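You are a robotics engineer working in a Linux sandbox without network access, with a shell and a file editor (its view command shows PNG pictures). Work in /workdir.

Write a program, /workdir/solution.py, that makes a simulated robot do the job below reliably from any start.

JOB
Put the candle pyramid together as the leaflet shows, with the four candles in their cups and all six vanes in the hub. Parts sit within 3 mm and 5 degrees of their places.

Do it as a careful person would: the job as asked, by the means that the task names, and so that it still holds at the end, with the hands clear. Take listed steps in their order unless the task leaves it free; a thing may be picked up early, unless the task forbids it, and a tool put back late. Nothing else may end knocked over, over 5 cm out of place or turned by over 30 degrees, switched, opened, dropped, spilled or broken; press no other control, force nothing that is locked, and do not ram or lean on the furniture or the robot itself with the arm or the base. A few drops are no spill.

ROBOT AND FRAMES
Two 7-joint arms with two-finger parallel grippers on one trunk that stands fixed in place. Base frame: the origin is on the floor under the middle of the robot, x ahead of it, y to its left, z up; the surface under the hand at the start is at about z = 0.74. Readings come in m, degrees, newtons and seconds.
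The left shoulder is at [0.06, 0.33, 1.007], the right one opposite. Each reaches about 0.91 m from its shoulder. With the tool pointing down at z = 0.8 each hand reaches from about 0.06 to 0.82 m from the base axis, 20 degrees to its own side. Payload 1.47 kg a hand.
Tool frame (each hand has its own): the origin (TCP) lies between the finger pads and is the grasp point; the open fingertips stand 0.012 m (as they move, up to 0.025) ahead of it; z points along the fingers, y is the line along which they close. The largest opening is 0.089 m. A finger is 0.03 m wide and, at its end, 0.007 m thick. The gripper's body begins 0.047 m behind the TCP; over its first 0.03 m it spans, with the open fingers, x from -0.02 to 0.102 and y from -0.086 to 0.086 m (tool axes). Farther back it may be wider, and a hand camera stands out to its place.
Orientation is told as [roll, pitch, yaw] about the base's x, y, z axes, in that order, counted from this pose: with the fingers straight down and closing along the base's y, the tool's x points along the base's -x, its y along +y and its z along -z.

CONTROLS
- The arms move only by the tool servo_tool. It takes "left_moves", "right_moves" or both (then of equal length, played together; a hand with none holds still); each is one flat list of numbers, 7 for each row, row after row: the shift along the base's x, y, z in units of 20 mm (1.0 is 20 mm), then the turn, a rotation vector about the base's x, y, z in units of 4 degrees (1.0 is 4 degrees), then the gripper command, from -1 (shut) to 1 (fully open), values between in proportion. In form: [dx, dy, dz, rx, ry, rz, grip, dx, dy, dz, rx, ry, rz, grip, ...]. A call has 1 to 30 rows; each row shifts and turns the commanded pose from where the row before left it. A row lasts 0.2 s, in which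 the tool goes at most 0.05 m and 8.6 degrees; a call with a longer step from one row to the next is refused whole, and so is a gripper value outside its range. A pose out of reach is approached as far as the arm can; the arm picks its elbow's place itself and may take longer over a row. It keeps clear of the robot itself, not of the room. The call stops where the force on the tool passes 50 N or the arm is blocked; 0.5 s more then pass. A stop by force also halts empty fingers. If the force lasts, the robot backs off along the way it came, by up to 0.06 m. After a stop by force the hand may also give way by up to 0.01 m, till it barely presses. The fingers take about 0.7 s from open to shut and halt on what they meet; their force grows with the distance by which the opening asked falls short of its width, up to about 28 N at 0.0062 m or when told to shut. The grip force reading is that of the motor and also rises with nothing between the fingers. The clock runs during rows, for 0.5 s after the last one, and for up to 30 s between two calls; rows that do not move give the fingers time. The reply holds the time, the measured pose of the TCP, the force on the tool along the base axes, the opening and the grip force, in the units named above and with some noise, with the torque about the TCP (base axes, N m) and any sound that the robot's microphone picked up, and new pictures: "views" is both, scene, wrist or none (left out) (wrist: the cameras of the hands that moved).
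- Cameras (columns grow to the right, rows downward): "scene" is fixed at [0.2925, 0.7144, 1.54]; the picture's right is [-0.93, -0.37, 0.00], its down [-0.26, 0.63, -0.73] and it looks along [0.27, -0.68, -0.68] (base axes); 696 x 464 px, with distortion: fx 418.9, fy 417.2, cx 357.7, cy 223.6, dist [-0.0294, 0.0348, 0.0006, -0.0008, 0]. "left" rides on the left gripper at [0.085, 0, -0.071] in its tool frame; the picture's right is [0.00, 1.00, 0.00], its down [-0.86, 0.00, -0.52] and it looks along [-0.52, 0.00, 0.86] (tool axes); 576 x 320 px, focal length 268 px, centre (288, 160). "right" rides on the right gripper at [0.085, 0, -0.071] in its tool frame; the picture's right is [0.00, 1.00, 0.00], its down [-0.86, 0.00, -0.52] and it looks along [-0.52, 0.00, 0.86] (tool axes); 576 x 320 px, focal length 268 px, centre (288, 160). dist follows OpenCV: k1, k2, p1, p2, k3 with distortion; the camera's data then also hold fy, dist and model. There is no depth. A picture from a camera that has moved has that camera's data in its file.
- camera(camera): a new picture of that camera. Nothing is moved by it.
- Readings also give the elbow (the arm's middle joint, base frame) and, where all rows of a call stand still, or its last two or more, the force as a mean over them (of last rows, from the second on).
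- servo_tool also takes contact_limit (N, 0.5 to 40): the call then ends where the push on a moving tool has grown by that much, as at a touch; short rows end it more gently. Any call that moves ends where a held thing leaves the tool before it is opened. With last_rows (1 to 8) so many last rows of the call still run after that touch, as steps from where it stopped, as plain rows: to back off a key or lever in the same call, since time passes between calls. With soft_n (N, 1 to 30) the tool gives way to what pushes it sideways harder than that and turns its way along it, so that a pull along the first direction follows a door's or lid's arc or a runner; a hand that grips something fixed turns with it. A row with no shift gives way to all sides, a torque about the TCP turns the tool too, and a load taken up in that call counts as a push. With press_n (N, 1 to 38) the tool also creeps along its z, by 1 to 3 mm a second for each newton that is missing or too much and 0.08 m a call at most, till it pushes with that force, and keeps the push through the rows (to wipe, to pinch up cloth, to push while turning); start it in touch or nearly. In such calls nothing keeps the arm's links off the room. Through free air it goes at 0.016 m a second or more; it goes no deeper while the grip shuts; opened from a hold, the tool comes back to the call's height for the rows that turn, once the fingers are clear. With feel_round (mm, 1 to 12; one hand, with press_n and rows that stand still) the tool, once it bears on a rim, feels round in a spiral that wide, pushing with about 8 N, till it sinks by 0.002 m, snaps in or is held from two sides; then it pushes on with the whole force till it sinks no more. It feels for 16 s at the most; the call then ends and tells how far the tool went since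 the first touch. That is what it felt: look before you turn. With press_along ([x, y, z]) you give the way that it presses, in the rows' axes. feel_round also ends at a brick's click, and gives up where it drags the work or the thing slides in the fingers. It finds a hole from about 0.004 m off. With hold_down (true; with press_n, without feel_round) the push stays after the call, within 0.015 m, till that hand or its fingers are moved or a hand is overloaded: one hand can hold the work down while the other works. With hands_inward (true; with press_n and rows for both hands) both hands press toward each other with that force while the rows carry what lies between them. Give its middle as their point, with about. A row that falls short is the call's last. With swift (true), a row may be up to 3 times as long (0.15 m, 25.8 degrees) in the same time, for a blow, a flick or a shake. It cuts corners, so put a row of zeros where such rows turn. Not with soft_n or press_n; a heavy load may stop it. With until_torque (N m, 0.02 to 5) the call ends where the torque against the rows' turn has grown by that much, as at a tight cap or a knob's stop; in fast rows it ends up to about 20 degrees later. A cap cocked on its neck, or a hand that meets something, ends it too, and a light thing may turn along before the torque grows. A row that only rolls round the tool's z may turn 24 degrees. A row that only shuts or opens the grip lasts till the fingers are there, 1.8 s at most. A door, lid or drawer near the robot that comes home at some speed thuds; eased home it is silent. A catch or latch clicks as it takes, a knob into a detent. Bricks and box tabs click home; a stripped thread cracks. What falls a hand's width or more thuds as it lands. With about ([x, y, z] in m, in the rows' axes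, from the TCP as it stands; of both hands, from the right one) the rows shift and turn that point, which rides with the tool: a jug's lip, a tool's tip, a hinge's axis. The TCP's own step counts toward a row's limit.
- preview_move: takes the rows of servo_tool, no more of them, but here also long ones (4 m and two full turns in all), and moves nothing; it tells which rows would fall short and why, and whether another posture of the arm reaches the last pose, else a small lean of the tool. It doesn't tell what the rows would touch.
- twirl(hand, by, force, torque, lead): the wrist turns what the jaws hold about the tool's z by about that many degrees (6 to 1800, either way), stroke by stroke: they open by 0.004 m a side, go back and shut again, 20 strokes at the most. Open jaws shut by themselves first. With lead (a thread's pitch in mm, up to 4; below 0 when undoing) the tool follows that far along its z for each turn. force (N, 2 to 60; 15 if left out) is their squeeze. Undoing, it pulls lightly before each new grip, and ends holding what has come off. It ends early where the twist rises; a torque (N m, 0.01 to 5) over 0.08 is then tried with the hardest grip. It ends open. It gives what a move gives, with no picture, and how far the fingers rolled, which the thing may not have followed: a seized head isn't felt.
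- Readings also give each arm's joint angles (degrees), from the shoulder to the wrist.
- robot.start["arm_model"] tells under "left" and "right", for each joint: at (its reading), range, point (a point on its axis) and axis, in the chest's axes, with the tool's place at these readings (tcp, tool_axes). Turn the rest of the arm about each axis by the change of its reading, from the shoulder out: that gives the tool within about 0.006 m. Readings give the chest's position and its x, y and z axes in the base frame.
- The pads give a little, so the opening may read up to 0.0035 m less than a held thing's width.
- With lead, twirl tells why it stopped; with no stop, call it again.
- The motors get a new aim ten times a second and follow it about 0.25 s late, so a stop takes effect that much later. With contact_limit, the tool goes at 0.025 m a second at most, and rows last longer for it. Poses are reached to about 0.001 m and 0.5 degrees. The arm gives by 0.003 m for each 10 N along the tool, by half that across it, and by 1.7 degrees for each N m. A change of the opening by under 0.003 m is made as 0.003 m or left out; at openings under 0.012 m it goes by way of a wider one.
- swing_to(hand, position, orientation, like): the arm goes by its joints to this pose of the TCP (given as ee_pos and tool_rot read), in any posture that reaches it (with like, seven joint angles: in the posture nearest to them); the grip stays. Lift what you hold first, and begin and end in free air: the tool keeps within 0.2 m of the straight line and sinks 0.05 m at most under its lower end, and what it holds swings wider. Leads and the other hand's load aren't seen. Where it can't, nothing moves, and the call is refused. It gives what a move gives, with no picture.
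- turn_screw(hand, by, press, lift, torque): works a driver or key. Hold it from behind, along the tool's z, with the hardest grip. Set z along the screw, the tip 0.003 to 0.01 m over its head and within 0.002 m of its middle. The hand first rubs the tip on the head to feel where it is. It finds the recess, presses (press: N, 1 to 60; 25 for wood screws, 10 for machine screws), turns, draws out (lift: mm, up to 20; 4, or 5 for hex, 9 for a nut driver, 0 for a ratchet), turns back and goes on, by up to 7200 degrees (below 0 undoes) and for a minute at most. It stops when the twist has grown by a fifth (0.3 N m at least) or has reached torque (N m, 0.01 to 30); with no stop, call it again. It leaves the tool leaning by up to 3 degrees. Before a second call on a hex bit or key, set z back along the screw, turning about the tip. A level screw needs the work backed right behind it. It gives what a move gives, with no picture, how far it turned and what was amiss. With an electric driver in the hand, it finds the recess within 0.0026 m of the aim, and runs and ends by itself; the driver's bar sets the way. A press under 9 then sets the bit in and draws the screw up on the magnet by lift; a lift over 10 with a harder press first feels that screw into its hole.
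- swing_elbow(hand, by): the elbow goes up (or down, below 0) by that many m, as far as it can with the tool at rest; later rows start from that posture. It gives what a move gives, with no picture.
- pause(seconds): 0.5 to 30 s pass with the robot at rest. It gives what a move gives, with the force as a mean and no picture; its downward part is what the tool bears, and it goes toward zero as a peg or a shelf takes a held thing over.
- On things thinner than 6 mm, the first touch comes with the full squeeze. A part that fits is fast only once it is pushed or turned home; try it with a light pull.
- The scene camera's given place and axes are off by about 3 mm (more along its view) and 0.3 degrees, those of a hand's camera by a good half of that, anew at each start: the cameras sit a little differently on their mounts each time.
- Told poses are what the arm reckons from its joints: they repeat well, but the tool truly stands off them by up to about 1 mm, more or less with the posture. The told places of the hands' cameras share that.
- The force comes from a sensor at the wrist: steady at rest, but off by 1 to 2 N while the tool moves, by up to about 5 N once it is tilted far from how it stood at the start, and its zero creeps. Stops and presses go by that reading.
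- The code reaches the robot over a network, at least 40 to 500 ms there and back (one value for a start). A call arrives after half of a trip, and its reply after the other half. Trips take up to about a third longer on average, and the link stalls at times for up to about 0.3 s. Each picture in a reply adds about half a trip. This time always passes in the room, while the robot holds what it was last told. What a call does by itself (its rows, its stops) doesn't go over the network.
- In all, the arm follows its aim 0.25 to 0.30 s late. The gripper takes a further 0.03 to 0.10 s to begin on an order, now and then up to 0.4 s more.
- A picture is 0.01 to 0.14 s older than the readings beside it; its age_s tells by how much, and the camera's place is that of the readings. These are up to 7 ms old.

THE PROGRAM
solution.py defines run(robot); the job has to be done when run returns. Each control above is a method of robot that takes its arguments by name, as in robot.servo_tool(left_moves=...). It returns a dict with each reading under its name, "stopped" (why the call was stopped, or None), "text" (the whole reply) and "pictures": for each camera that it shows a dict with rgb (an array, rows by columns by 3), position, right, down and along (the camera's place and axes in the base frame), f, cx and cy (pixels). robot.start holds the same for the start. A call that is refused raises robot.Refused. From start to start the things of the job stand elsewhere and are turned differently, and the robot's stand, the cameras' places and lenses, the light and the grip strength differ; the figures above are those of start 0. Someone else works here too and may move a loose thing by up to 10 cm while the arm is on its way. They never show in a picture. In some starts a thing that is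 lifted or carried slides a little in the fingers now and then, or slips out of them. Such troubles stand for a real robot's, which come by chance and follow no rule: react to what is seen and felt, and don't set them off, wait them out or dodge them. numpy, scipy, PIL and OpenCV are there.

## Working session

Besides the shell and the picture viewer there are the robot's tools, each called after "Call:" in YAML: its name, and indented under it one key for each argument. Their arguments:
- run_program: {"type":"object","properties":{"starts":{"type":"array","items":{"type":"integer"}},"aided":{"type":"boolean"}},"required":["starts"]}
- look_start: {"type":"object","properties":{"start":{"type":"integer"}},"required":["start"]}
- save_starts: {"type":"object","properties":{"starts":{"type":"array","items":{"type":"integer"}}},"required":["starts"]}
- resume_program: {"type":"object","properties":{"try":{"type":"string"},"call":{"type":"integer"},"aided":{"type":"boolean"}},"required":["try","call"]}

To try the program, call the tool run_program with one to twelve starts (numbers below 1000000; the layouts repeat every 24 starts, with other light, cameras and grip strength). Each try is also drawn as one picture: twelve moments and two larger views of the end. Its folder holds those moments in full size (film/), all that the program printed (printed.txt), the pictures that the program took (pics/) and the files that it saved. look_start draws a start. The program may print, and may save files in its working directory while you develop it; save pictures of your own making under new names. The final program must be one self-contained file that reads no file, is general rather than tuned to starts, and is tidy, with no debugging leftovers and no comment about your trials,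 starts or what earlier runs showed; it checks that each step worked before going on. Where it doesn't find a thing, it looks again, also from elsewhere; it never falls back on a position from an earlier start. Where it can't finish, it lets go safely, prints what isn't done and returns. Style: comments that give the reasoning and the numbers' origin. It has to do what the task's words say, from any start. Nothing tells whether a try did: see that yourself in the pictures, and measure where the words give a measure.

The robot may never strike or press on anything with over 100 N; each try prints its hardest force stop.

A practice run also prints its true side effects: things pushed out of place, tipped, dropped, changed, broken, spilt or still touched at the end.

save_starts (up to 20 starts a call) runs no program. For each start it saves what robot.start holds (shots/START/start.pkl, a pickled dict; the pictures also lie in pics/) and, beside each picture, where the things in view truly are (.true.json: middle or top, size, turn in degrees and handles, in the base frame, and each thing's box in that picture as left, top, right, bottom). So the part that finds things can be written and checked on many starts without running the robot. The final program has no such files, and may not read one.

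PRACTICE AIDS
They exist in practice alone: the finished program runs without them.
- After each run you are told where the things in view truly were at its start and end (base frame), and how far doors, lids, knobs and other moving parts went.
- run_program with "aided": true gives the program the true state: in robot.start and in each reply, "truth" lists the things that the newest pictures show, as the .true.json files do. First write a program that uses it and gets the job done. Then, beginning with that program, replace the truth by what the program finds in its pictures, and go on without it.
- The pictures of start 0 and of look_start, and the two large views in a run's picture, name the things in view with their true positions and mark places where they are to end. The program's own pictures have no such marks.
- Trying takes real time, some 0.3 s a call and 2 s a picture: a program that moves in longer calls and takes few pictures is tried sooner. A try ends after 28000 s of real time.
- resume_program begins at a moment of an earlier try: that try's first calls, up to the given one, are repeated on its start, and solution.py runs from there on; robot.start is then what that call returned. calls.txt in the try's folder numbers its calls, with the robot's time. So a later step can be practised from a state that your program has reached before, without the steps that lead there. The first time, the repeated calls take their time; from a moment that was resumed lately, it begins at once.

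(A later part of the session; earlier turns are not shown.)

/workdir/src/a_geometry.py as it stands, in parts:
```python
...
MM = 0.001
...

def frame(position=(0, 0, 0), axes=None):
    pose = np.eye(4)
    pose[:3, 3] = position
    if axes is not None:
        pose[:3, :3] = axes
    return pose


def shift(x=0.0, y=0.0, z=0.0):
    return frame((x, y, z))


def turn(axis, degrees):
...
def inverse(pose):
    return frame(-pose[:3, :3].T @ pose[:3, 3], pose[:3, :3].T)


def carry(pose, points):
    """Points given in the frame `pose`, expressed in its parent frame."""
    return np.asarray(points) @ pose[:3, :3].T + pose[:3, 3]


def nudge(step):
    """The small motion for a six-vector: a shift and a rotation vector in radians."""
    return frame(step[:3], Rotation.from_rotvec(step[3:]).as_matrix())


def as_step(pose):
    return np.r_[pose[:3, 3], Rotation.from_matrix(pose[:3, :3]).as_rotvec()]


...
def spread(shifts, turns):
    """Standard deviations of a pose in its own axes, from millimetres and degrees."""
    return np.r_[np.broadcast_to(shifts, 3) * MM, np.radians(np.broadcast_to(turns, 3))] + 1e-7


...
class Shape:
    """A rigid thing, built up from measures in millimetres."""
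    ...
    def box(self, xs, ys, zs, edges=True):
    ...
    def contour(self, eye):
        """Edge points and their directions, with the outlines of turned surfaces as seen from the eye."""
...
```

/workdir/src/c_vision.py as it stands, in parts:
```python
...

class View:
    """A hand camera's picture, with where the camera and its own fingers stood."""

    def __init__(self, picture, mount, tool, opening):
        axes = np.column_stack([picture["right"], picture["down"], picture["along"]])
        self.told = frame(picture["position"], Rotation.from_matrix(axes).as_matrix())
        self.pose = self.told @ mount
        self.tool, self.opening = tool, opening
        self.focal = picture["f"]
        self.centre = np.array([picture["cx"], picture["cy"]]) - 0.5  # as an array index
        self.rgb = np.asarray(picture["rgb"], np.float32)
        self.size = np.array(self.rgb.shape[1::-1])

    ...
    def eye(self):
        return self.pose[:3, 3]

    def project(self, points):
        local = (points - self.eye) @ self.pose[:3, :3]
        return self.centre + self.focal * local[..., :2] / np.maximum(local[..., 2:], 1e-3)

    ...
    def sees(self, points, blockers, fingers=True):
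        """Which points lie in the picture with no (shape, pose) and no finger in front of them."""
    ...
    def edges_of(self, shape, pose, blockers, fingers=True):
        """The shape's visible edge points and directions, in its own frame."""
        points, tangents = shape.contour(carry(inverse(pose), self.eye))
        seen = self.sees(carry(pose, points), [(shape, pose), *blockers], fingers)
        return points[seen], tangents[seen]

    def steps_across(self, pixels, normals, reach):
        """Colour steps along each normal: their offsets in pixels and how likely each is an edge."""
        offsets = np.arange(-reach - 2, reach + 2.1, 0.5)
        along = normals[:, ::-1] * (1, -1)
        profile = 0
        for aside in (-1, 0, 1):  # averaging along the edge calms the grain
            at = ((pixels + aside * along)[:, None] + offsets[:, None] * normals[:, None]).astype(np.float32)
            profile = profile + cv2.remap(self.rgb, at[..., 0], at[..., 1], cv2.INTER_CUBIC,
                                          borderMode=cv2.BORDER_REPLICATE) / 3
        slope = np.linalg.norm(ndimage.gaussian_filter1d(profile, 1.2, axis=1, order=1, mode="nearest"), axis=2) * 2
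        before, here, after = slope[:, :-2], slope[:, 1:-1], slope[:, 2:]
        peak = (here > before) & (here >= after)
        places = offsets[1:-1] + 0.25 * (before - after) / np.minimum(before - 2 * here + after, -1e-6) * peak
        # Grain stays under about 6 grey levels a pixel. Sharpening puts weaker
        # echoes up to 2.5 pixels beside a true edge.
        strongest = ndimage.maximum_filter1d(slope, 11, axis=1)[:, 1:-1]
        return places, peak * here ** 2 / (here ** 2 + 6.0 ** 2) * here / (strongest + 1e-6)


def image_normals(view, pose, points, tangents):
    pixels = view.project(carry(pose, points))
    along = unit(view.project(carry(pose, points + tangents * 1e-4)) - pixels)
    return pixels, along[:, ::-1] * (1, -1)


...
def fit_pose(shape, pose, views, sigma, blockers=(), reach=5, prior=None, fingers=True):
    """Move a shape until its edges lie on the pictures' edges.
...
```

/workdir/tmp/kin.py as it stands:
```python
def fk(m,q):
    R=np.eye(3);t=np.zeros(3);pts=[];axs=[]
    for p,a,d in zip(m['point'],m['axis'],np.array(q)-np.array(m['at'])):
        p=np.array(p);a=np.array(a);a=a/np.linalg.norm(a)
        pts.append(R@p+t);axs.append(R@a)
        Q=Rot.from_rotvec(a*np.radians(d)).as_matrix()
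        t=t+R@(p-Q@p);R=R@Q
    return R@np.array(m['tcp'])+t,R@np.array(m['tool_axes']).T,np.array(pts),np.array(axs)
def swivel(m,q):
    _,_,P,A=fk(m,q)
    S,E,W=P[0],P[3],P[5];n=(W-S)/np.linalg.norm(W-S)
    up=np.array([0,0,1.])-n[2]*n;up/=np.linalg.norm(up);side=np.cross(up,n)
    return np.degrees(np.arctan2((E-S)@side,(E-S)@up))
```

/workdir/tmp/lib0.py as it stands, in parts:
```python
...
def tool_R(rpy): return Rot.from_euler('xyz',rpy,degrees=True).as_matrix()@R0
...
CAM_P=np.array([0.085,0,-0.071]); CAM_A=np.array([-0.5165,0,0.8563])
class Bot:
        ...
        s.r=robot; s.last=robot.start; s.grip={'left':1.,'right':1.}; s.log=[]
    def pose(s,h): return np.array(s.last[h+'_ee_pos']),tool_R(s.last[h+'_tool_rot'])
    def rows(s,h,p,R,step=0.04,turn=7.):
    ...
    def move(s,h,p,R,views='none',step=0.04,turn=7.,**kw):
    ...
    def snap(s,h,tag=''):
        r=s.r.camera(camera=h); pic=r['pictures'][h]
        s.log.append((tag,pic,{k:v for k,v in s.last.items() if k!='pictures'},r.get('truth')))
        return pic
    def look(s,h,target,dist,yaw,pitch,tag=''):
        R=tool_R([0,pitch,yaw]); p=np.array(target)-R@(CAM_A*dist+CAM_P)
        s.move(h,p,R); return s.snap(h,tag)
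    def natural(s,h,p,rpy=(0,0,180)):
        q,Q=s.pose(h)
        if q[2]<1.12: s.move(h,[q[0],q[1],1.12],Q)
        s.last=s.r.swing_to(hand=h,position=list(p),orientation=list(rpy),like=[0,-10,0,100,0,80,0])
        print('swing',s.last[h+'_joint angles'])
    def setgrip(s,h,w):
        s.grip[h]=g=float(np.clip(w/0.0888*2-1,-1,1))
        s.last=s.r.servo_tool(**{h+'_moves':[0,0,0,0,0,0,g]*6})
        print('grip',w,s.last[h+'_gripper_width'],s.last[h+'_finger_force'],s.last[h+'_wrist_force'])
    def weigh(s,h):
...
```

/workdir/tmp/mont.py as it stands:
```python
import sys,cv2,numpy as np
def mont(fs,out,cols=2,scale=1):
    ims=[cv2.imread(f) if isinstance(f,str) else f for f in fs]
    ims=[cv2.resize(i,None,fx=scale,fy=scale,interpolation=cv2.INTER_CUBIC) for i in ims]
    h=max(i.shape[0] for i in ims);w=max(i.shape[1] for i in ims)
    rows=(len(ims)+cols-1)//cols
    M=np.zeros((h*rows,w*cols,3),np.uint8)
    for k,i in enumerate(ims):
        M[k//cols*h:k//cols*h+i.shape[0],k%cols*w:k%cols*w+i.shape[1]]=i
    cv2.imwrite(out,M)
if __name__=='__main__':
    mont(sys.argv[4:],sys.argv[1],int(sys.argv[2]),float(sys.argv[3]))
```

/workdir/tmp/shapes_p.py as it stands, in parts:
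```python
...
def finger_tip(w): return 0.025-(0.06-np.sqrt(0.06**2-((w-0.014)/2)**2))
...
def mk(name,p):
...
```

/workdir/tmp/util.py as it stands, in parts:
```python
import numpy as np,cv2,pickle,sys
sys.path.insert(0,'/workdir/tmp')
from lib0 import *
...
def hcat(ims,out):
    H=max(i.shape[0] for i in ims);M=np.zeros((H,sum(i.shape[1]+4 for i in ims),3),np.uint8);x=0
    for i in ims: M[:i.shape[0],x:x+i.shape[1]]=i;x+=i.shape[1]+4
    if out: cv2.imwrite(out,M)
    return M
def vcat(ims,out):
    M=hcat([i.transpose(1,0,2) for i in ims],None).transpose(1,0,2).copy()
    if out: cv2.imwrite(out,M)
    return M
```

Call:
run_program:
  starts: [0]
  aided: true

```text
start 0: the program ran to its end; ended at 212 s after 113 calls; force stops 0; side effects: none; picture: runs/007_start0/film.png
truly, at the start (base frame, m): pyramid base middle [0.532, -0.1, 0.764], turned -97.0 degrees; turntable middle [0.677, -0.291, 0.854], turned -89.0 degrees; wooden fir tree middle [0.518, -0.291, 0.777], turned 148.0 degrees; pillar middle [0.725, -0.403, 0.825], turned -65.0 degrees; pillar middle [0.746, -0.448, 0.825], turned -65.0 degrees; bridge bar middle [0.418, 0.136, 0.747], turned 54.0 degrees; candle middle [0.517, -0.399, 0.781], turned -89.0 degrees; candle middle [0.563, -0.398, 0.781], turned -89.0 degrees; candle middle [0.518, -0.445, 0.781], turned -89.0 degrees; candle middle [0.564, -0.444, 0.781], turned -89.0 degrees; vane hub middle [0.567, 0.102, 0.765], turned -98.0 degrees; vane middle [0.676, 0.446, 0.753], turned -10.0 degrees; vane middle [0.561, 0.2, 0.753], turned -171.0 degrees; vane middle [0.723, 0.221, 0.763], turned 0.0 degrees; vane middle [0.723, 0.169, 0.763], turned 0.0 degrees; vane middle [0.488, 0.361, 0.753], turned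 -148.0 degrees
truly, at the end (base frame, m): pyramid base middle [0.532, -0.1, 0.764], turned -97.0 degrees; turntable middle [0.677, -0.291, 0.854], turned -89.0 degrees; wooden fir tree middle [0.518, -0.291, 0.777], turned 148.0 degrees; pillar middle [0.725, -0.403, 0.825], turned -65.0 degrees; bridge bar middle [0.418, 0.136, 0.747], turned 54.0 degrees; vane hub middle [0.567, 0.102, 0.765], turned -98.0 degrees; vane middle [0.676, 0.446, 0.753], turned -10.0 degrees; vane middle [0.561, 0.2, 0.753], turned -171.0 degrees; vane middle [0.723, 0.221, 0.763], turned 0.0 degrees; vane middle [0.723, 0.169, 0.763], turned 0.0 degrees; vane middle [0.488, 0.361, 0.753], turned -148.0 degrees; vane middle [0.789, -0.176, 0.753], turned 4.0 degrees; slotted strip middle [0.689, 0.195, 0.75], turned -90.0 degrees; leaflet middle [0.874, 0.13, 0.873], turned -90.0 degrees
3, 2.0, 22.0, 136.5, -1.4, 41.6, 28.4]
left [0.4357 0.1053 0.8426] err [0.2 0.1 0.3] [-0.1 -0.2 -0. ] [7.3, 11.3, 26.2, 124.9, -11.6, 54.3, -18.9]
left [0.4357 0.1667 0.8426] err [0.4 0.3 0.3] [-0.1  0.   0. ] [4.4, 1.3, 15.0, 137.8, 13.9, 43.6, 69.1]
left [0.388 0.136 1.06 ] err [0.3 0.6 0. ] [-0.2 -0.2 -0. ] [9.5, -20.4, 17.5, 121.0, 6.2, 78.3, 24.7]
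left [0.531 0.2   1.06 ] err [-0.1  0.2 -0.6] [-0.1 -0.1 -0.1] [3.8, 1.7, 11.8, 99.8, -0.2, 78.4, 15.6]
left [0.5586 0.2    0.819 ] err [ 0.9 -0.3  0.8] [ 0.3  0.1 -0. ] [5.0, 20.5, 10.2, 116.7, -5.5, 43.5, 18.6]
left [0.5622 0.1968 0.819 ] err [-1.3  0.1 -0.5] [ 0.   0.2 -0.2] [-1.9, 23.7, 19.6, 112.5, -15.6, 49.3, -43.1]
left [0.5622 0.202  0.819 ] err [ 0.7 -1.1  0.1] [-0.1 -0.1  0. ] [-13.3, 23.5, 29.3, 115.9, -16.1, 44.5, -94.4]
left [0.5362 0.2    0.8142] err [-0.4  1.7 -0.1] [-0.5  0.1  0.2] [16.9, 11.0, -2.9, 139.6, -21.4, 10.8, 34.9]
left [0.5622 0.2032 0.819 ] err [-0.1 -0.7 -1.1] [ 0.2  0.6 -0.1] [16.5, 21.4, -4.1, 115.1, 9.0, 45.1, 76.2]
left [0.531 0.2   1.06 ] err [ 0.3 -0.6  0.8] [-0.1  0.  -0.2] [14.3, 1.8, 1.1, 99.5, 0.1, 78.7, 15.2]
left [0.458 0.361 1.06 ] err [-0.7  0.3 -0.6] [-0.3  0.  -0.2] [5.6, -15.9, -8.9, 118.0, -2.2, 77.7, -2.6]
left [0.4856 0.361  0.819 ] err [ 0.2  1.3 -0.3] [0.1 0.  0.4] [5.0, 6.1, -9.3, 137.0, 1.5, 36.9, -5.0]
left [0.4892 0.3578 0.819 ] err [ 0.5 -0.7 -0.1] [-0.1 -0.  -0.4] [2.1, 7.5, -4.0, 134.7, -6.5, 39.5, -67.3]
left [0.4892 0.363  0.819 ] err [-0.1 -0.3  0.3] [-0.   0.1 -0. ] [-4.1, 6.6, -0.3, 136.2, 0.2, 37.4, -124.5]
left [0.4632 0.361  0.8142] err [-0.   0.4 -0.6] [-0.2 -0.1  0. ] [-4.9, -2.4, 2.6, 158.4, 14.9, 4.1, -16.8]
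left [0.4892 0.3642 0.819 ] err [0.4 0.1 0.4] [-0.2  0.3  0.3] [-9.9, 8.1, 3.6, 133.7, 6.5, 41.0, 59.0]
left [0.458 0.361 1.06 ] err [0.1 0.1 1. ] [ 0.2 -0.3 -0.2] [-6.0, -15.8, 1.4, 117.9, 0.2, 77.6, -4.9]
left [0.67 0.22 1.06] err [-0.9  0.2 -0.1] [-0.1  0.3 -0.1] [5.2, 32.9, 8.6, 56.5, -4.5, 91.1, 12.2]
left [0.6934 0.22   0.8533] err [-0.5  1.   0.4] [-0.2  0.3 -0.1] [4.6, 33.3, 6.8, 93.0, -7.4, 44.5, 14.7]
left [0.7014 0.2122 0.8531] err [ 1.2 -1.2 -0.1] [-0.6 -0.2  0.3] [-4.3, 44.5, 21.8, 74.6, -16.3, 63.7, -60.7]
left [0.6791 0.22   0.8508] err [-0.6  1.6  0.8] [ 0.2  0.3 -0. ] [8.1, 26.4, 2.5, 108.4, -10.7, 26.2, 18.9]
left [0.7014 0.2278 0.8531] err [ 0.4 -0.4 -0.7] [ 0.  -0.3  0.2] [16.1, 42.1, -10.1, 76.1, 7.5, 62.1, 85.3]
left [0.67 0.22 1.06] err [-0.9 -0.4 -0.2] [-0.  -0.2 -0.4] [8.5, 32.0, 3.0, 57.7, -1.6, 90.0, 10.6]
```

```bash
cd /workdir; cat > tmp/meas.py <<'E'
import sys;sys.path.insert(0,'/workdir/tmp')
from util import *
for f in ['src/a_geometry.py','src/c_vision.py','tmp/shapes_p.py']: exec(open('/workdir/'+f).read())
def views_of(run,tag,h=None,mount=None):
    out=[]
    for t,pic,st,_ in pickle.load(open(run+'/log.pkl','rb')):
        if t!=tag: continue
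        hh=min(('left','right'),key=lambda k:np.linalg.norm(pic['position']-(np.array(st[k+'_ee_pos'])+tool_R(st[k+'_tool_rot'])@CAM_P)))
        if h and hh!=h: continue
        out.append(View(pic,np.eye(4) if mount is None else mount[hh],frame(st[hh+'_ee_pos'],tool_R(st[hh+'_tool_rot'])),st[hh+'_gripper_width']));out[-1].hand=hh
    return out
def overlay(view,items,s=4,margin=12,fingers=True,box=None,blockers=()):
    px=np.vstack([view.project(carry(p,view.edges_of(sh,p,blockers,fingers)[0])) for sh,p in items])
    if box is None:
        if not len(px): return np.zeros((10,10,3),np.uint8)
        lo=np.maximum(px.min(0)-margin,0).astype(int);hi=np.minimum(px.max(0)+margin,view.size).astype(int)
    else: lo,hi=np.array(box[:2]),np.array(box[2:])
    im=cv2.resize(np.ascontiguousarray(view.rgb[lo[1]:hi[1],lo[0]:hi[0],::-1]).astype(np.uint8),None,fx=s,fy=s,interpolation=cv2.INTER_CUBIC)
    for u,v in (px-lo+0.5)*s-0.5: cv2.circle(im,(int(u*16),int(v*16)),16,(255,255,0),-1,cv2.LINE_AA,4)
    return im
def fit_shape(name,p,views,poses,free,psig=2.0,pose_sig=spread(3,1),sched=(3,2,1.5,1,1,0.7,0.6,0.5),maker=None,fingers=True):
    """every view has its own pose"""
    maker=maker or (lambda q,v:mk(name,q))
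    p=dict(p);p0=dict(p);poses=[x.copy() for x in poses];pri=[x.copy() for x in poses];nf=len(free);n=nf+6*len(views)
    for width in sched:
        H=np.eye(n);g=np.zeros(n);g[:nf]=-np.array([p[k]-p0[k] for k in free])/psig;sup=[]
        cache={}
        for i,v in enumerate(views):
            key=round(v.opening,4) if name=='fingers' else 0
            if key not in cache: cache[key]=(maker(p,v),[maker({**p,k:p[k]+1e-4},v) for k in free])
            s,alts=cache[key]
            e=carry(inverse(poses[i]),v.eye);X,T=s.contour(e);seen=v.sees(carry(poses[i],X),[(s,poses[i])],fingers)
            px,N=image_normals(v,poses[i],X[seen],T[seen]);J=np.zeros((len(px),n))
            for j,a in enumerate(alts):
                Xa=a.contour(e)[0]
                if len(Xa)==len(X): J[:,j]=((v.project(carry(poses[i],Xa[seen]))-px)*N).sum(1)/1e-4*psig
            for j in range(6): J[:,nf+6*i+j]=((v.project(carry(poses[i]@nudge(np.eye(6)[j]*1e-5),X[seen]))-px)*N).sum(1)/1e-5*pose_sig[j]
            pl,w=v.steps_across(px,N,np.ceil(2*width));pull=w*np.exp(-.5*(pl/width)**2);tot=pull.sum(1);tg=(pull*pl).sum(1)/(tot+1e-9);tr=tot/(tot+.15)/max(width,.5)**2
            H+=(J.T*tr)@J;g+=(J.T*tr)@tg;g[nf+6*i:nf+6*i+6]-=as_step(inverse(pri[i])@poses[i])/pose_sig
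            sup.append(np.mean((w*(abs(pl)<.8)).max(1)))
        d=np.linalg.solve(H,g)
        for j,k in enumerate(free): p[k]+=d[j]*psig
        for i in range(len(views)): poses[i]=poses[i]@nudge(d[nf+6*i:nf+6*i+6]*pose_sig)
    sd=np.sqrt(np.diag(np.linalg.inv(H)))[:nf]*psig
    print(name,' '.join('%s=%.2f(%.2f)'%(k,p[k],s) for k,s in zip(free,sd)),'support',np.round(sup,2))
    return p,poses
E
python3 - <<'E'
exec(open('tmp/meas.py').read())
R='runs/007_start0'
V=views_of(R,'fingers','right')
print([v.opening for v in V], np.round(inverse(V[0].tool)@V[0].told,4))
def mkf(p,v):
    s=Shape();h=v.opening/MM/2;t=finger_tip(v.opening)/MM
    for g in (-1,1): s.box((-15,15),(g*h,g*(h+7)),(t-45,t))
    return s
vcat([overlay(V[0],[(mkf(0,V[0]),V[0].tool)],3,fingers=False,box=(40,180,540,320)),hcat([overlay(V[k],[(mkf(0,V[k]),V[k].tool)],3,fingers=False,box=(165,160,415,320)) for k in (2,4)],None)],'tmp/m1.png')
E
```

```text
[0.0888, 0.0601, 0.04, 0.02, 0.012] [[ 1.300e-03 -8.556e-01 -5.177e-01  8.570e-02]
 [ 1.000e+00  1.900e-03 -6.000e-04 -7.000e-04]
 [ 1.500e-03 -5.177e-01  8.556e-01 -7.140e-02]
 [ 0.000e+00  0.000e+00  0.000e+00  1.000e+00]]
```

View /workdir/tmp/m1.png

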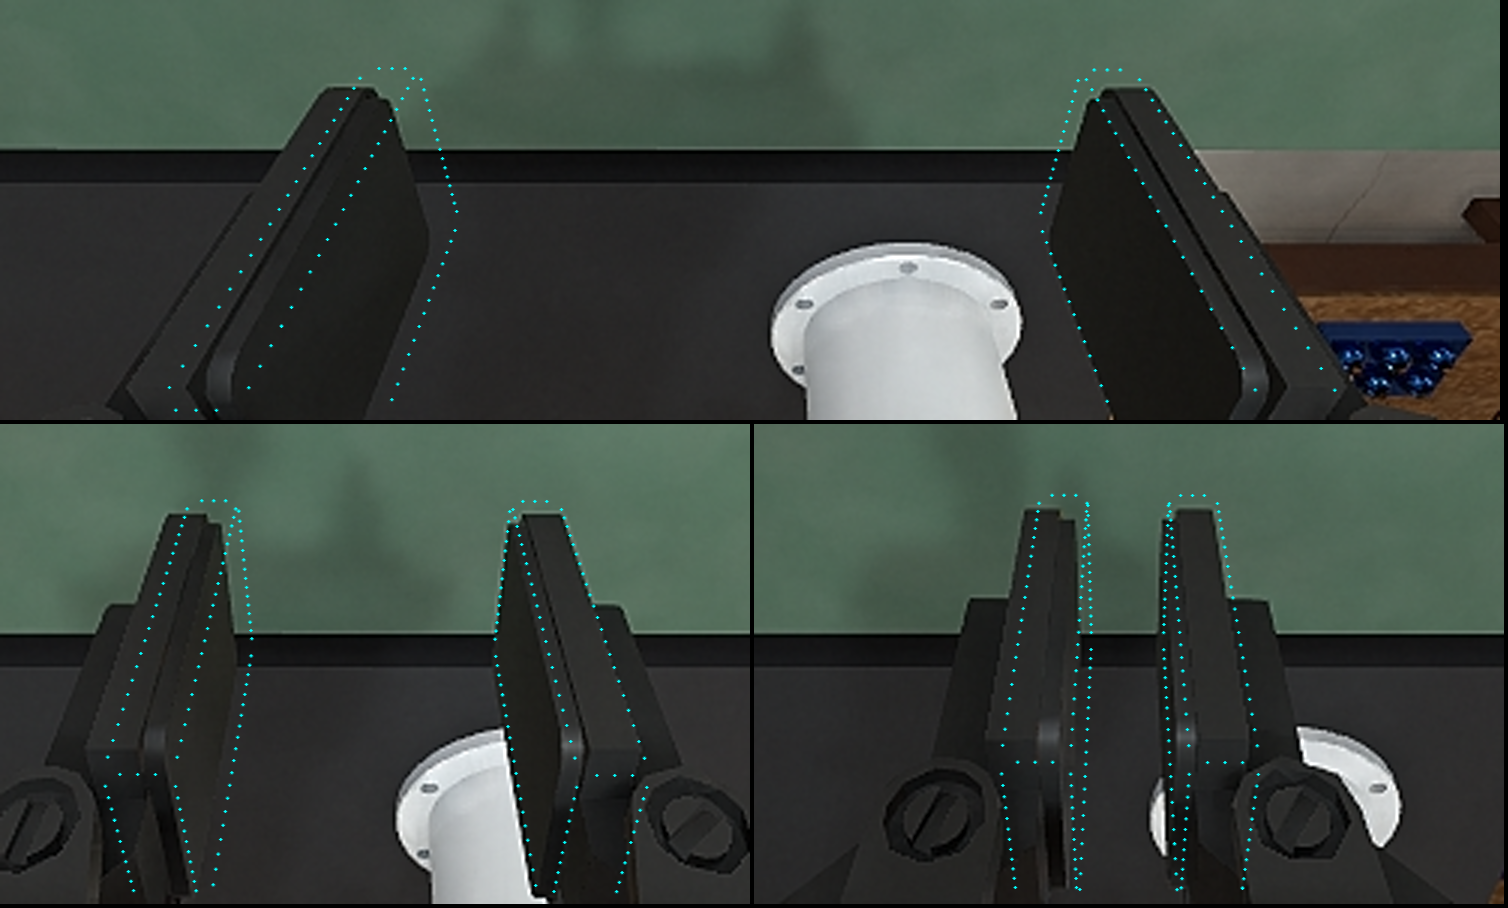

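```bash
cd /workdir; python3 - <<'E'
exec(open('tmp/meas.py').read())
A=[]
for s in range(24):
    st=pickle.load(open(f'shots/{s}/start.pkl','rb'))
    for h in ('left','right'):
        v=View(st['pictures'][h],np.eye(4),frame(st[h+'_ee_pos'],tool_R(st[h+'_tool_rot'])),0.0888)
        A.append(np.r_[as_step(inverse(v.tool)@v.told)*[1e3,1e3,1e3,57.3,57.3,57.3],v.focal,st[h+'_gripper_width']*1e3,*v.centre])
print(np.mean(A,0).round(2),np.std(A,0).round(2))
R='runs/007_start0'
out={}
def go(name,tag,pose,free=None,pre=spread(4,1.0)):
    V=views_of(R,tag);s=mk(name,P0[name])
    poses=[fit_pose(s,pose,[v],pre,reach=10).pose for v in V]
    p,poses=fit_shape(name,P0[name],V,poses,free,pose_sig=spread(3,.3))
    for x in poses: print('   ',(as_step(inverse(pose)@x)*[1e3,1e3,1e3,57.3,57.3,57.3]).round(2))
    out[name]=(p,poses)
    return [overlay(v,[(mk(name,p),x)],3,5) for v,x in zip(V,poses)]
b=go('base','base',shift(.532,-.1,.74)@turn('z',-97),[k for k in P0['base'] if k not in('R','bz')])
h=go('hub','hub',shift(.567,.102,.74)@turn('z',-98),[k for k in P0['hub'] if k not in('R','z2','za')])
r=go('bar','bar',shift(.418,.136,.74)@turn('z',54),['W','sp','r','r0'])
t=go('tree','tree',shift(.518,-.291,.74),[k for k in P0['tree'] if k not in('r0',)])
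pickle.dump(out,open('tmp/fit1.pkl','wb'))
hcat([b[1],vcat([hcat([h[1],t[1]],None),r[1]],None)],'tmp/m1.png')
E
```

```text
[ 84.63   0.36 -71.01 -24.39 -24.4   87.57 268.4   88.81 287.5  159.5 ] [0.65 1.19 0.49 0.05 0.06 0.05 0.   0.08 0.   0.  ]
base Rt=100.94(0.04) zt=24.01(0.09) ze=16.56(0.13) sp=77.98(0.03) sr=12.75(0.02) sz=41.32(0.08) sh=5.20(0.03) cx=51.12(0.02) cy=65.32(0.02) dr=15.65(0.02) dz=24.81(0.08) cr=9.26(0.02) ci=8.23(0.02) cz=38.07(0.08) br=7.78(0.03) bh=4.47(0.05) support [0.83 0.83 0.78 0.83 0.82]
    [-2.55  1.68  5.42 -0.08  0.09 -0.48]
    [-0.14  2.59  5.39 -0.1   0.23 -0.42]
    [-2.06 -0.78  5.54 -0.43  0.16 -0.4 ]
    [-2.56 -0.81  5.3  -0.21 -0.01 -0.47]
    [-3.   -1.95  5.17 -0.16  0.03 -0.44]
hub zt=21.52(0.08) sr=31.20(0.03) sl=6.09(0.03) sw=4.06(0.02) k0=8.03(0.05) k1=11.23(0.08) z1=40.54(0.29) k2=5.14(0.05) support [0.91 0.85 0.8 ]
    [ 0.02 -1.79 -3.25  0.04 -0.14  0.16]
    [-1.76 -1.6  -3.21 -0.33 -0.22  0.23]
    [ 2.3  -1.8  -3.95  0.05  0.32  0.19]
bar W=11.80(0.02) sp=78.14(0.07) r=5.30(0.04) r0=3.30(0.06) support [0.91 0.92 0.92]
    [-0.89  1.97 -3.49  1.55  0.09  0.32]
    [ 0.4   2.75 -3.49  1.91  0.13  0.32]
    [-2.39  0.67 -3.42  0.18  0.06  0.33]
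tree a0=9.00(2.00) t0=17.00(2.00) z0=19.77(0.15) r1=20.06(0.06) a1=29.00(2.00) t1=14.00(2.00) z1=38.78(0.14) r2=16.12(0.06) a2=47.09(0.59) t2=11.54(0.49) z2=56.66(0.13) r3=12.06(0.06) a3=65.56(0.34) t3=6.31(0.20) hr=3.69(0.06) support [0.72 0.9  0.86]
    [ 1.05  1.71  3.21  0.07 -0.66  0.  ]
    [-0.61  3.23  3.26  1.02 -0.27  0.  ]
    [ 2.54 -1.15  3.74 -0.65 -0.39 -0.  ]
```

View /workdir/tmp/m1.png

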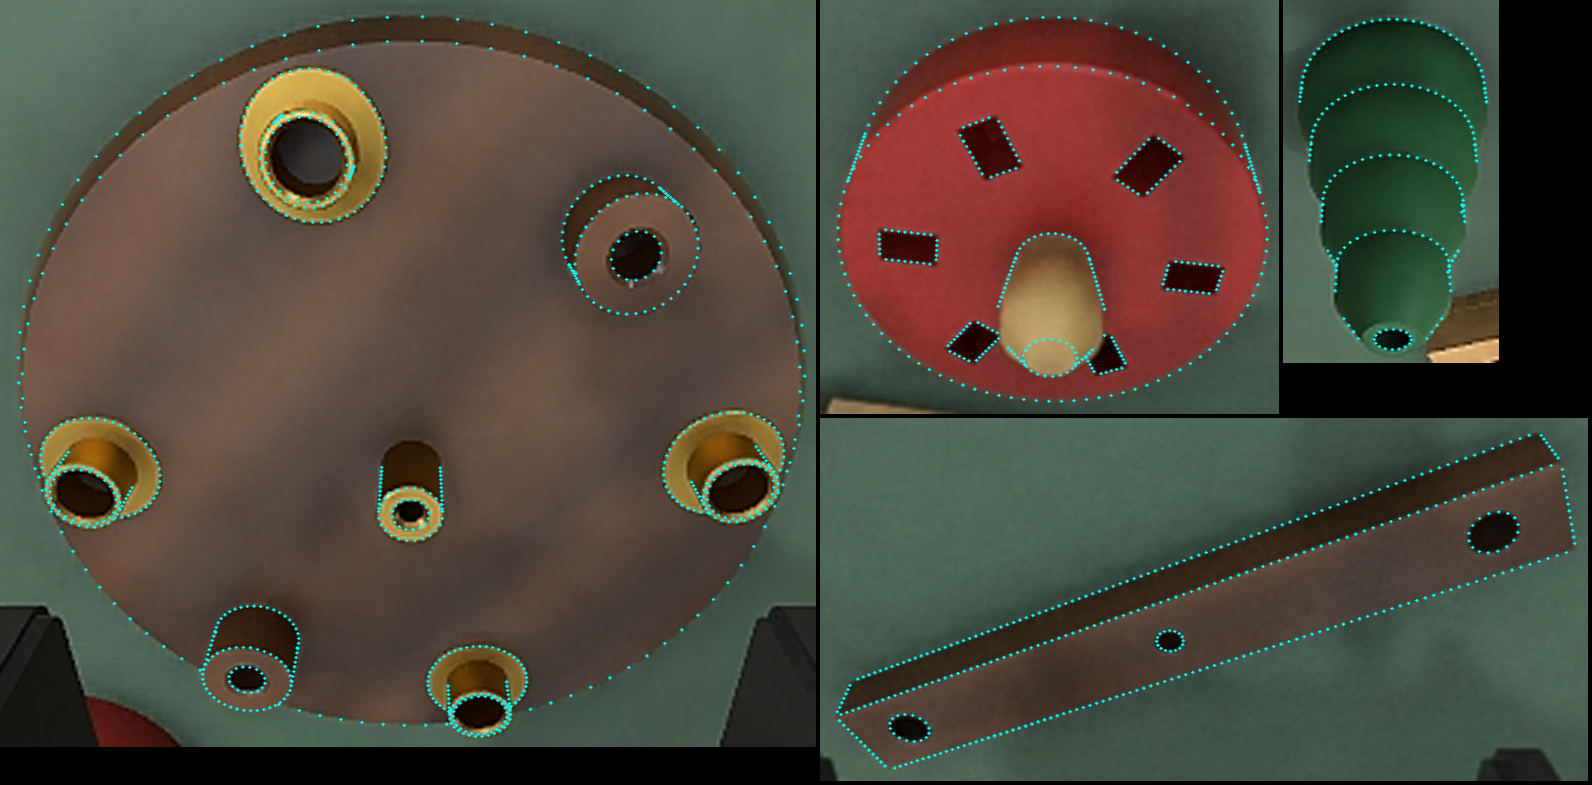

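```bash
cd /workdir; python3 - <<'E'
import re
s=open('src/c_vision.py').read()
a=s.index("        profile = 0\n");b=s.index("def image_normals")
s=s[:a]+'''        profile = 0
        for aside in (-1, 0, 1):  # averaging along the edge calms the grain
            at = ((pixels + aside * along)[:, None] + offsets[:, None] * normals[:, None]).astype(np.float32)
            profile = profile + cv2.remap(self.light, at[..., 0], at[..., 1], cv2.INTER_CUBIC,
                                          borderMode=cv2.BORDER_REPLICATE) / 3
        slope = np.linalg.norm(ndimage.gaussian_filter1d(profile, 1.2, axis=1, order=1, mode="nearest"), axis=2) * 2
        before, here, after = slope[:, :-2], slope[:, 1:-1], slope[:, 2:]
        peak = (here > before) & (here >= after)
        places = offsets[1:-1] + 0.25 * (before - after) / np.minimum(before - 2 * here + after, -1e-9) * peak
        # Grain stays under about 6 grey levels a pixel. Sharpening puts weaker
        # echoes up to 2.5 pixels beside a true edge.
        grey = np.maximum(profile.max(axis=2), 0.1 ** GAMMA) ** (1 / GAMMA)
        levels = slope * 255 / (GAMMA * grey ** (GAMMA - 1))
        strongest = ndimage.maximum_filter1d(slope, 11, axis=1)[:, 1:-1]
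        levels = levels[:, 1:-1]
        return places, peak * levels ** 2 / (levels ** 2 + 6.0 ** 2) * here / (strongest + 1e-9)


'''+s[b:]
s=s.replace("        self.size = np","        self.light = (self.rgb / 255) ** GAMMA\n        self.size = np")
s=s.replace("class View:","GAMMA = 2.2  # the lens blurs light, not grey levels: edges are located with the camera's curve undone\n\n\nclass View:")
open('src/c_vision.py','w').write(s)
E
python3 - <<'E'
exec(open('tmp/meas.py').read())
R='runs/007_start0'
F=pickle.load(open('tmp/fit1.pkl','rb'))
for GAMMA in (1.6,2.2):
  print('gamma',GAMMA)
  for name,free in [('base',[k for k in P0['base'] if k not in('R','bz')]),('hub',['zt','sr','sl','sw']),('bar',['W','sp','r','r0']),('tree',['z0','r1','z1','r2','z2','r3'])]:
    V=views_of(R,name)
    p,poses=fit_shape(name,F[name][0],V,F[name][1],free,pose_sig=spread(3,.3),sched=(1,.7,.6,.5,.5))
    print('   z',np.round([x[2,3]*1e3-740 for x in poses],2))
E
```

```text
gamma 1.6
base Rt=100.94(0.04) zt=23.94(0.09) ze=17.11(0.12) sp=77.99(0.03) sr=12.73(0.02) sz=41.31(0.08) sh=5.26(0.04) cx=51.10(0.02) cy=65.35(0.02) dr=15.65(0.02) dz=24.76(0.08) cr=9.43(0.02) ci=8.22(0.02) cz=37.93(0.08) br=7.76(0.03) bh=4.50(0.05) support [0.83 0.85 0.79 0.84 0.82]
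   z [5.44 5.38 5.57 5.3  5.19]
hub zt=21.60(0.07) sr=31.24(0.03) sl=6.19(0.03) sw=4.17(0.02) support [0.86 0.82 0.77]
   z [-3.53 -3.34 -4.08]
bar W=11.80(0.02) sp=78.12(0.07) r=5.42(0.04) r0=3.46(0.06) support [0.9  0.91 0.91]
   z [-3.35 -3.35 -3.36]
tree z0=19.85(0.16) r1=20.07(0.07) z1=38.85(0.14) r2=16.13(0.06) z2=56.71(0.13) r3=12.04(0.06) support [0.68 0.87 0.83]
   z [3.37 3.51 3.91]
gamma 2.2
base Rt=100.93(0.04) zt=23.93(0.09) ze=17.10(0.12) sp=77.98(0.03) sr=12.72(0.02) sz=41.32(0.08) sh=5.42(0.04) cx=51.09(0.02) cy=65.34(0.02) dr=15.65(0.02) dz=24.75(0.08) cr=9.42(0.02) ci=8.24(0.02) cz=37.89(0.08) br=7.74(0.03) bh=4.52(0.05) support [0.83 0.85 0.8  0.83 0.81]
   z [5.46 5.4  5.59 5.33 5.22]
hub zt=21.69(0.07) sr=31.27(0.03) sl=6.27(0.03) sw=4.25(0.02) support [0.82 0.78 0.73]
   z [-3.86 -3.51 -4.17]
bar W=11.81(0.02) sp=78.09(0.07) r=5.50(0.04) r0=3.57(0.06) support [0.89 0.9  0.9 ]
   z [-3.35 -3.26 -3.43]
tree z0=19.90(0.16) r1=20.09(0.07) z1=38.88(0.14) r2=16.14(0.06) z2=56.74(0.13) r3=12.05(0.06) support [0.65 0.84 0.81]
   z [3.5  3.55 3.94]
```

```bash
cd /workdir; python3 - <<'E'
s=open('src/c_vision.py').read()
s=s.replace("        self.light = (self.rgb / 255) ** GAMMA\n","").replace("GAMMA = 2.2  # the lens blurs light, not grey levels: edges are located with the camera's curve undone\n\n\n","")
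s=s.replace("self.light, at","self.rgb, at")
s=s.replace("""        grey = np.maximum(profile.max(axis=2), 0.1 ** GAMMA) ** (1 / GAMMA)
        levels = slope * 255 / (GAMMA * grey ** (GAMMA - 1))
""","").replace("        levels = levels[:, 1:-1]\n","").replace("levels ** 2 / (levels ** 2","here ** 2 / (here ** 2")
open('src/c_vision.py','w').write(s)
E
cat tmp/lib0.py tmp/kin.py > solution.py; cat >> solution.py <<'E'
def run(robot):
    b=Bot(robot); A=np.array
    T={}
    for t in robot.start['truth']: T.setdefault(t['name'],[]).append(t)
    b.natural('left',[0.3,0.5,1.12]); b.natural('right',[0.3,-0.5,1.12])
    c=T['pyramid base'][0]['centre']
    for h,sg in (('left',1),('right',-1)):
        b.move(h,[0.40,0.45*sg,1.05],tool_R([0,0,180]))
        b.move(h,[0.45,0.45*sg,0.93],tool_R([0,0,180+70*sg]))
        b.move(h,[0.45,0.45*sg,0.93],tool_R([0,15,180+100*sg]))
        for w in (0.0888,0.06,0.04,0.02,0.006):
            b.setgrip(h,w); b.snap(h,'fingers')
        b.setgrip(h,0.0888)
        b.move(h,[0.40,0.3*sg,1.08],tool_R([0,0,180]))
        b.move(h,[c[0]-0.03,c[1],1.06],tool_R([0,0,180-40*sg]))
        for yaw,pitch in [(0,0),(-60,0),(-120,0),(-60,-12),(0,12),(60,0),(120,0),(60,-12)]: b.look(h,c,0.23,180-40*sg+yaw,pitch,'base')
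        b.move(h,[c[0]-0.03,c[1],1.08],tool_R([0,0,180]));b.move(h,[0.3,0.5*sg,1.12],tool_R([0,0,180]))
    pickle.dump(b.log,open('log.pkl','wb'))
E
```

```text
(no output)
```

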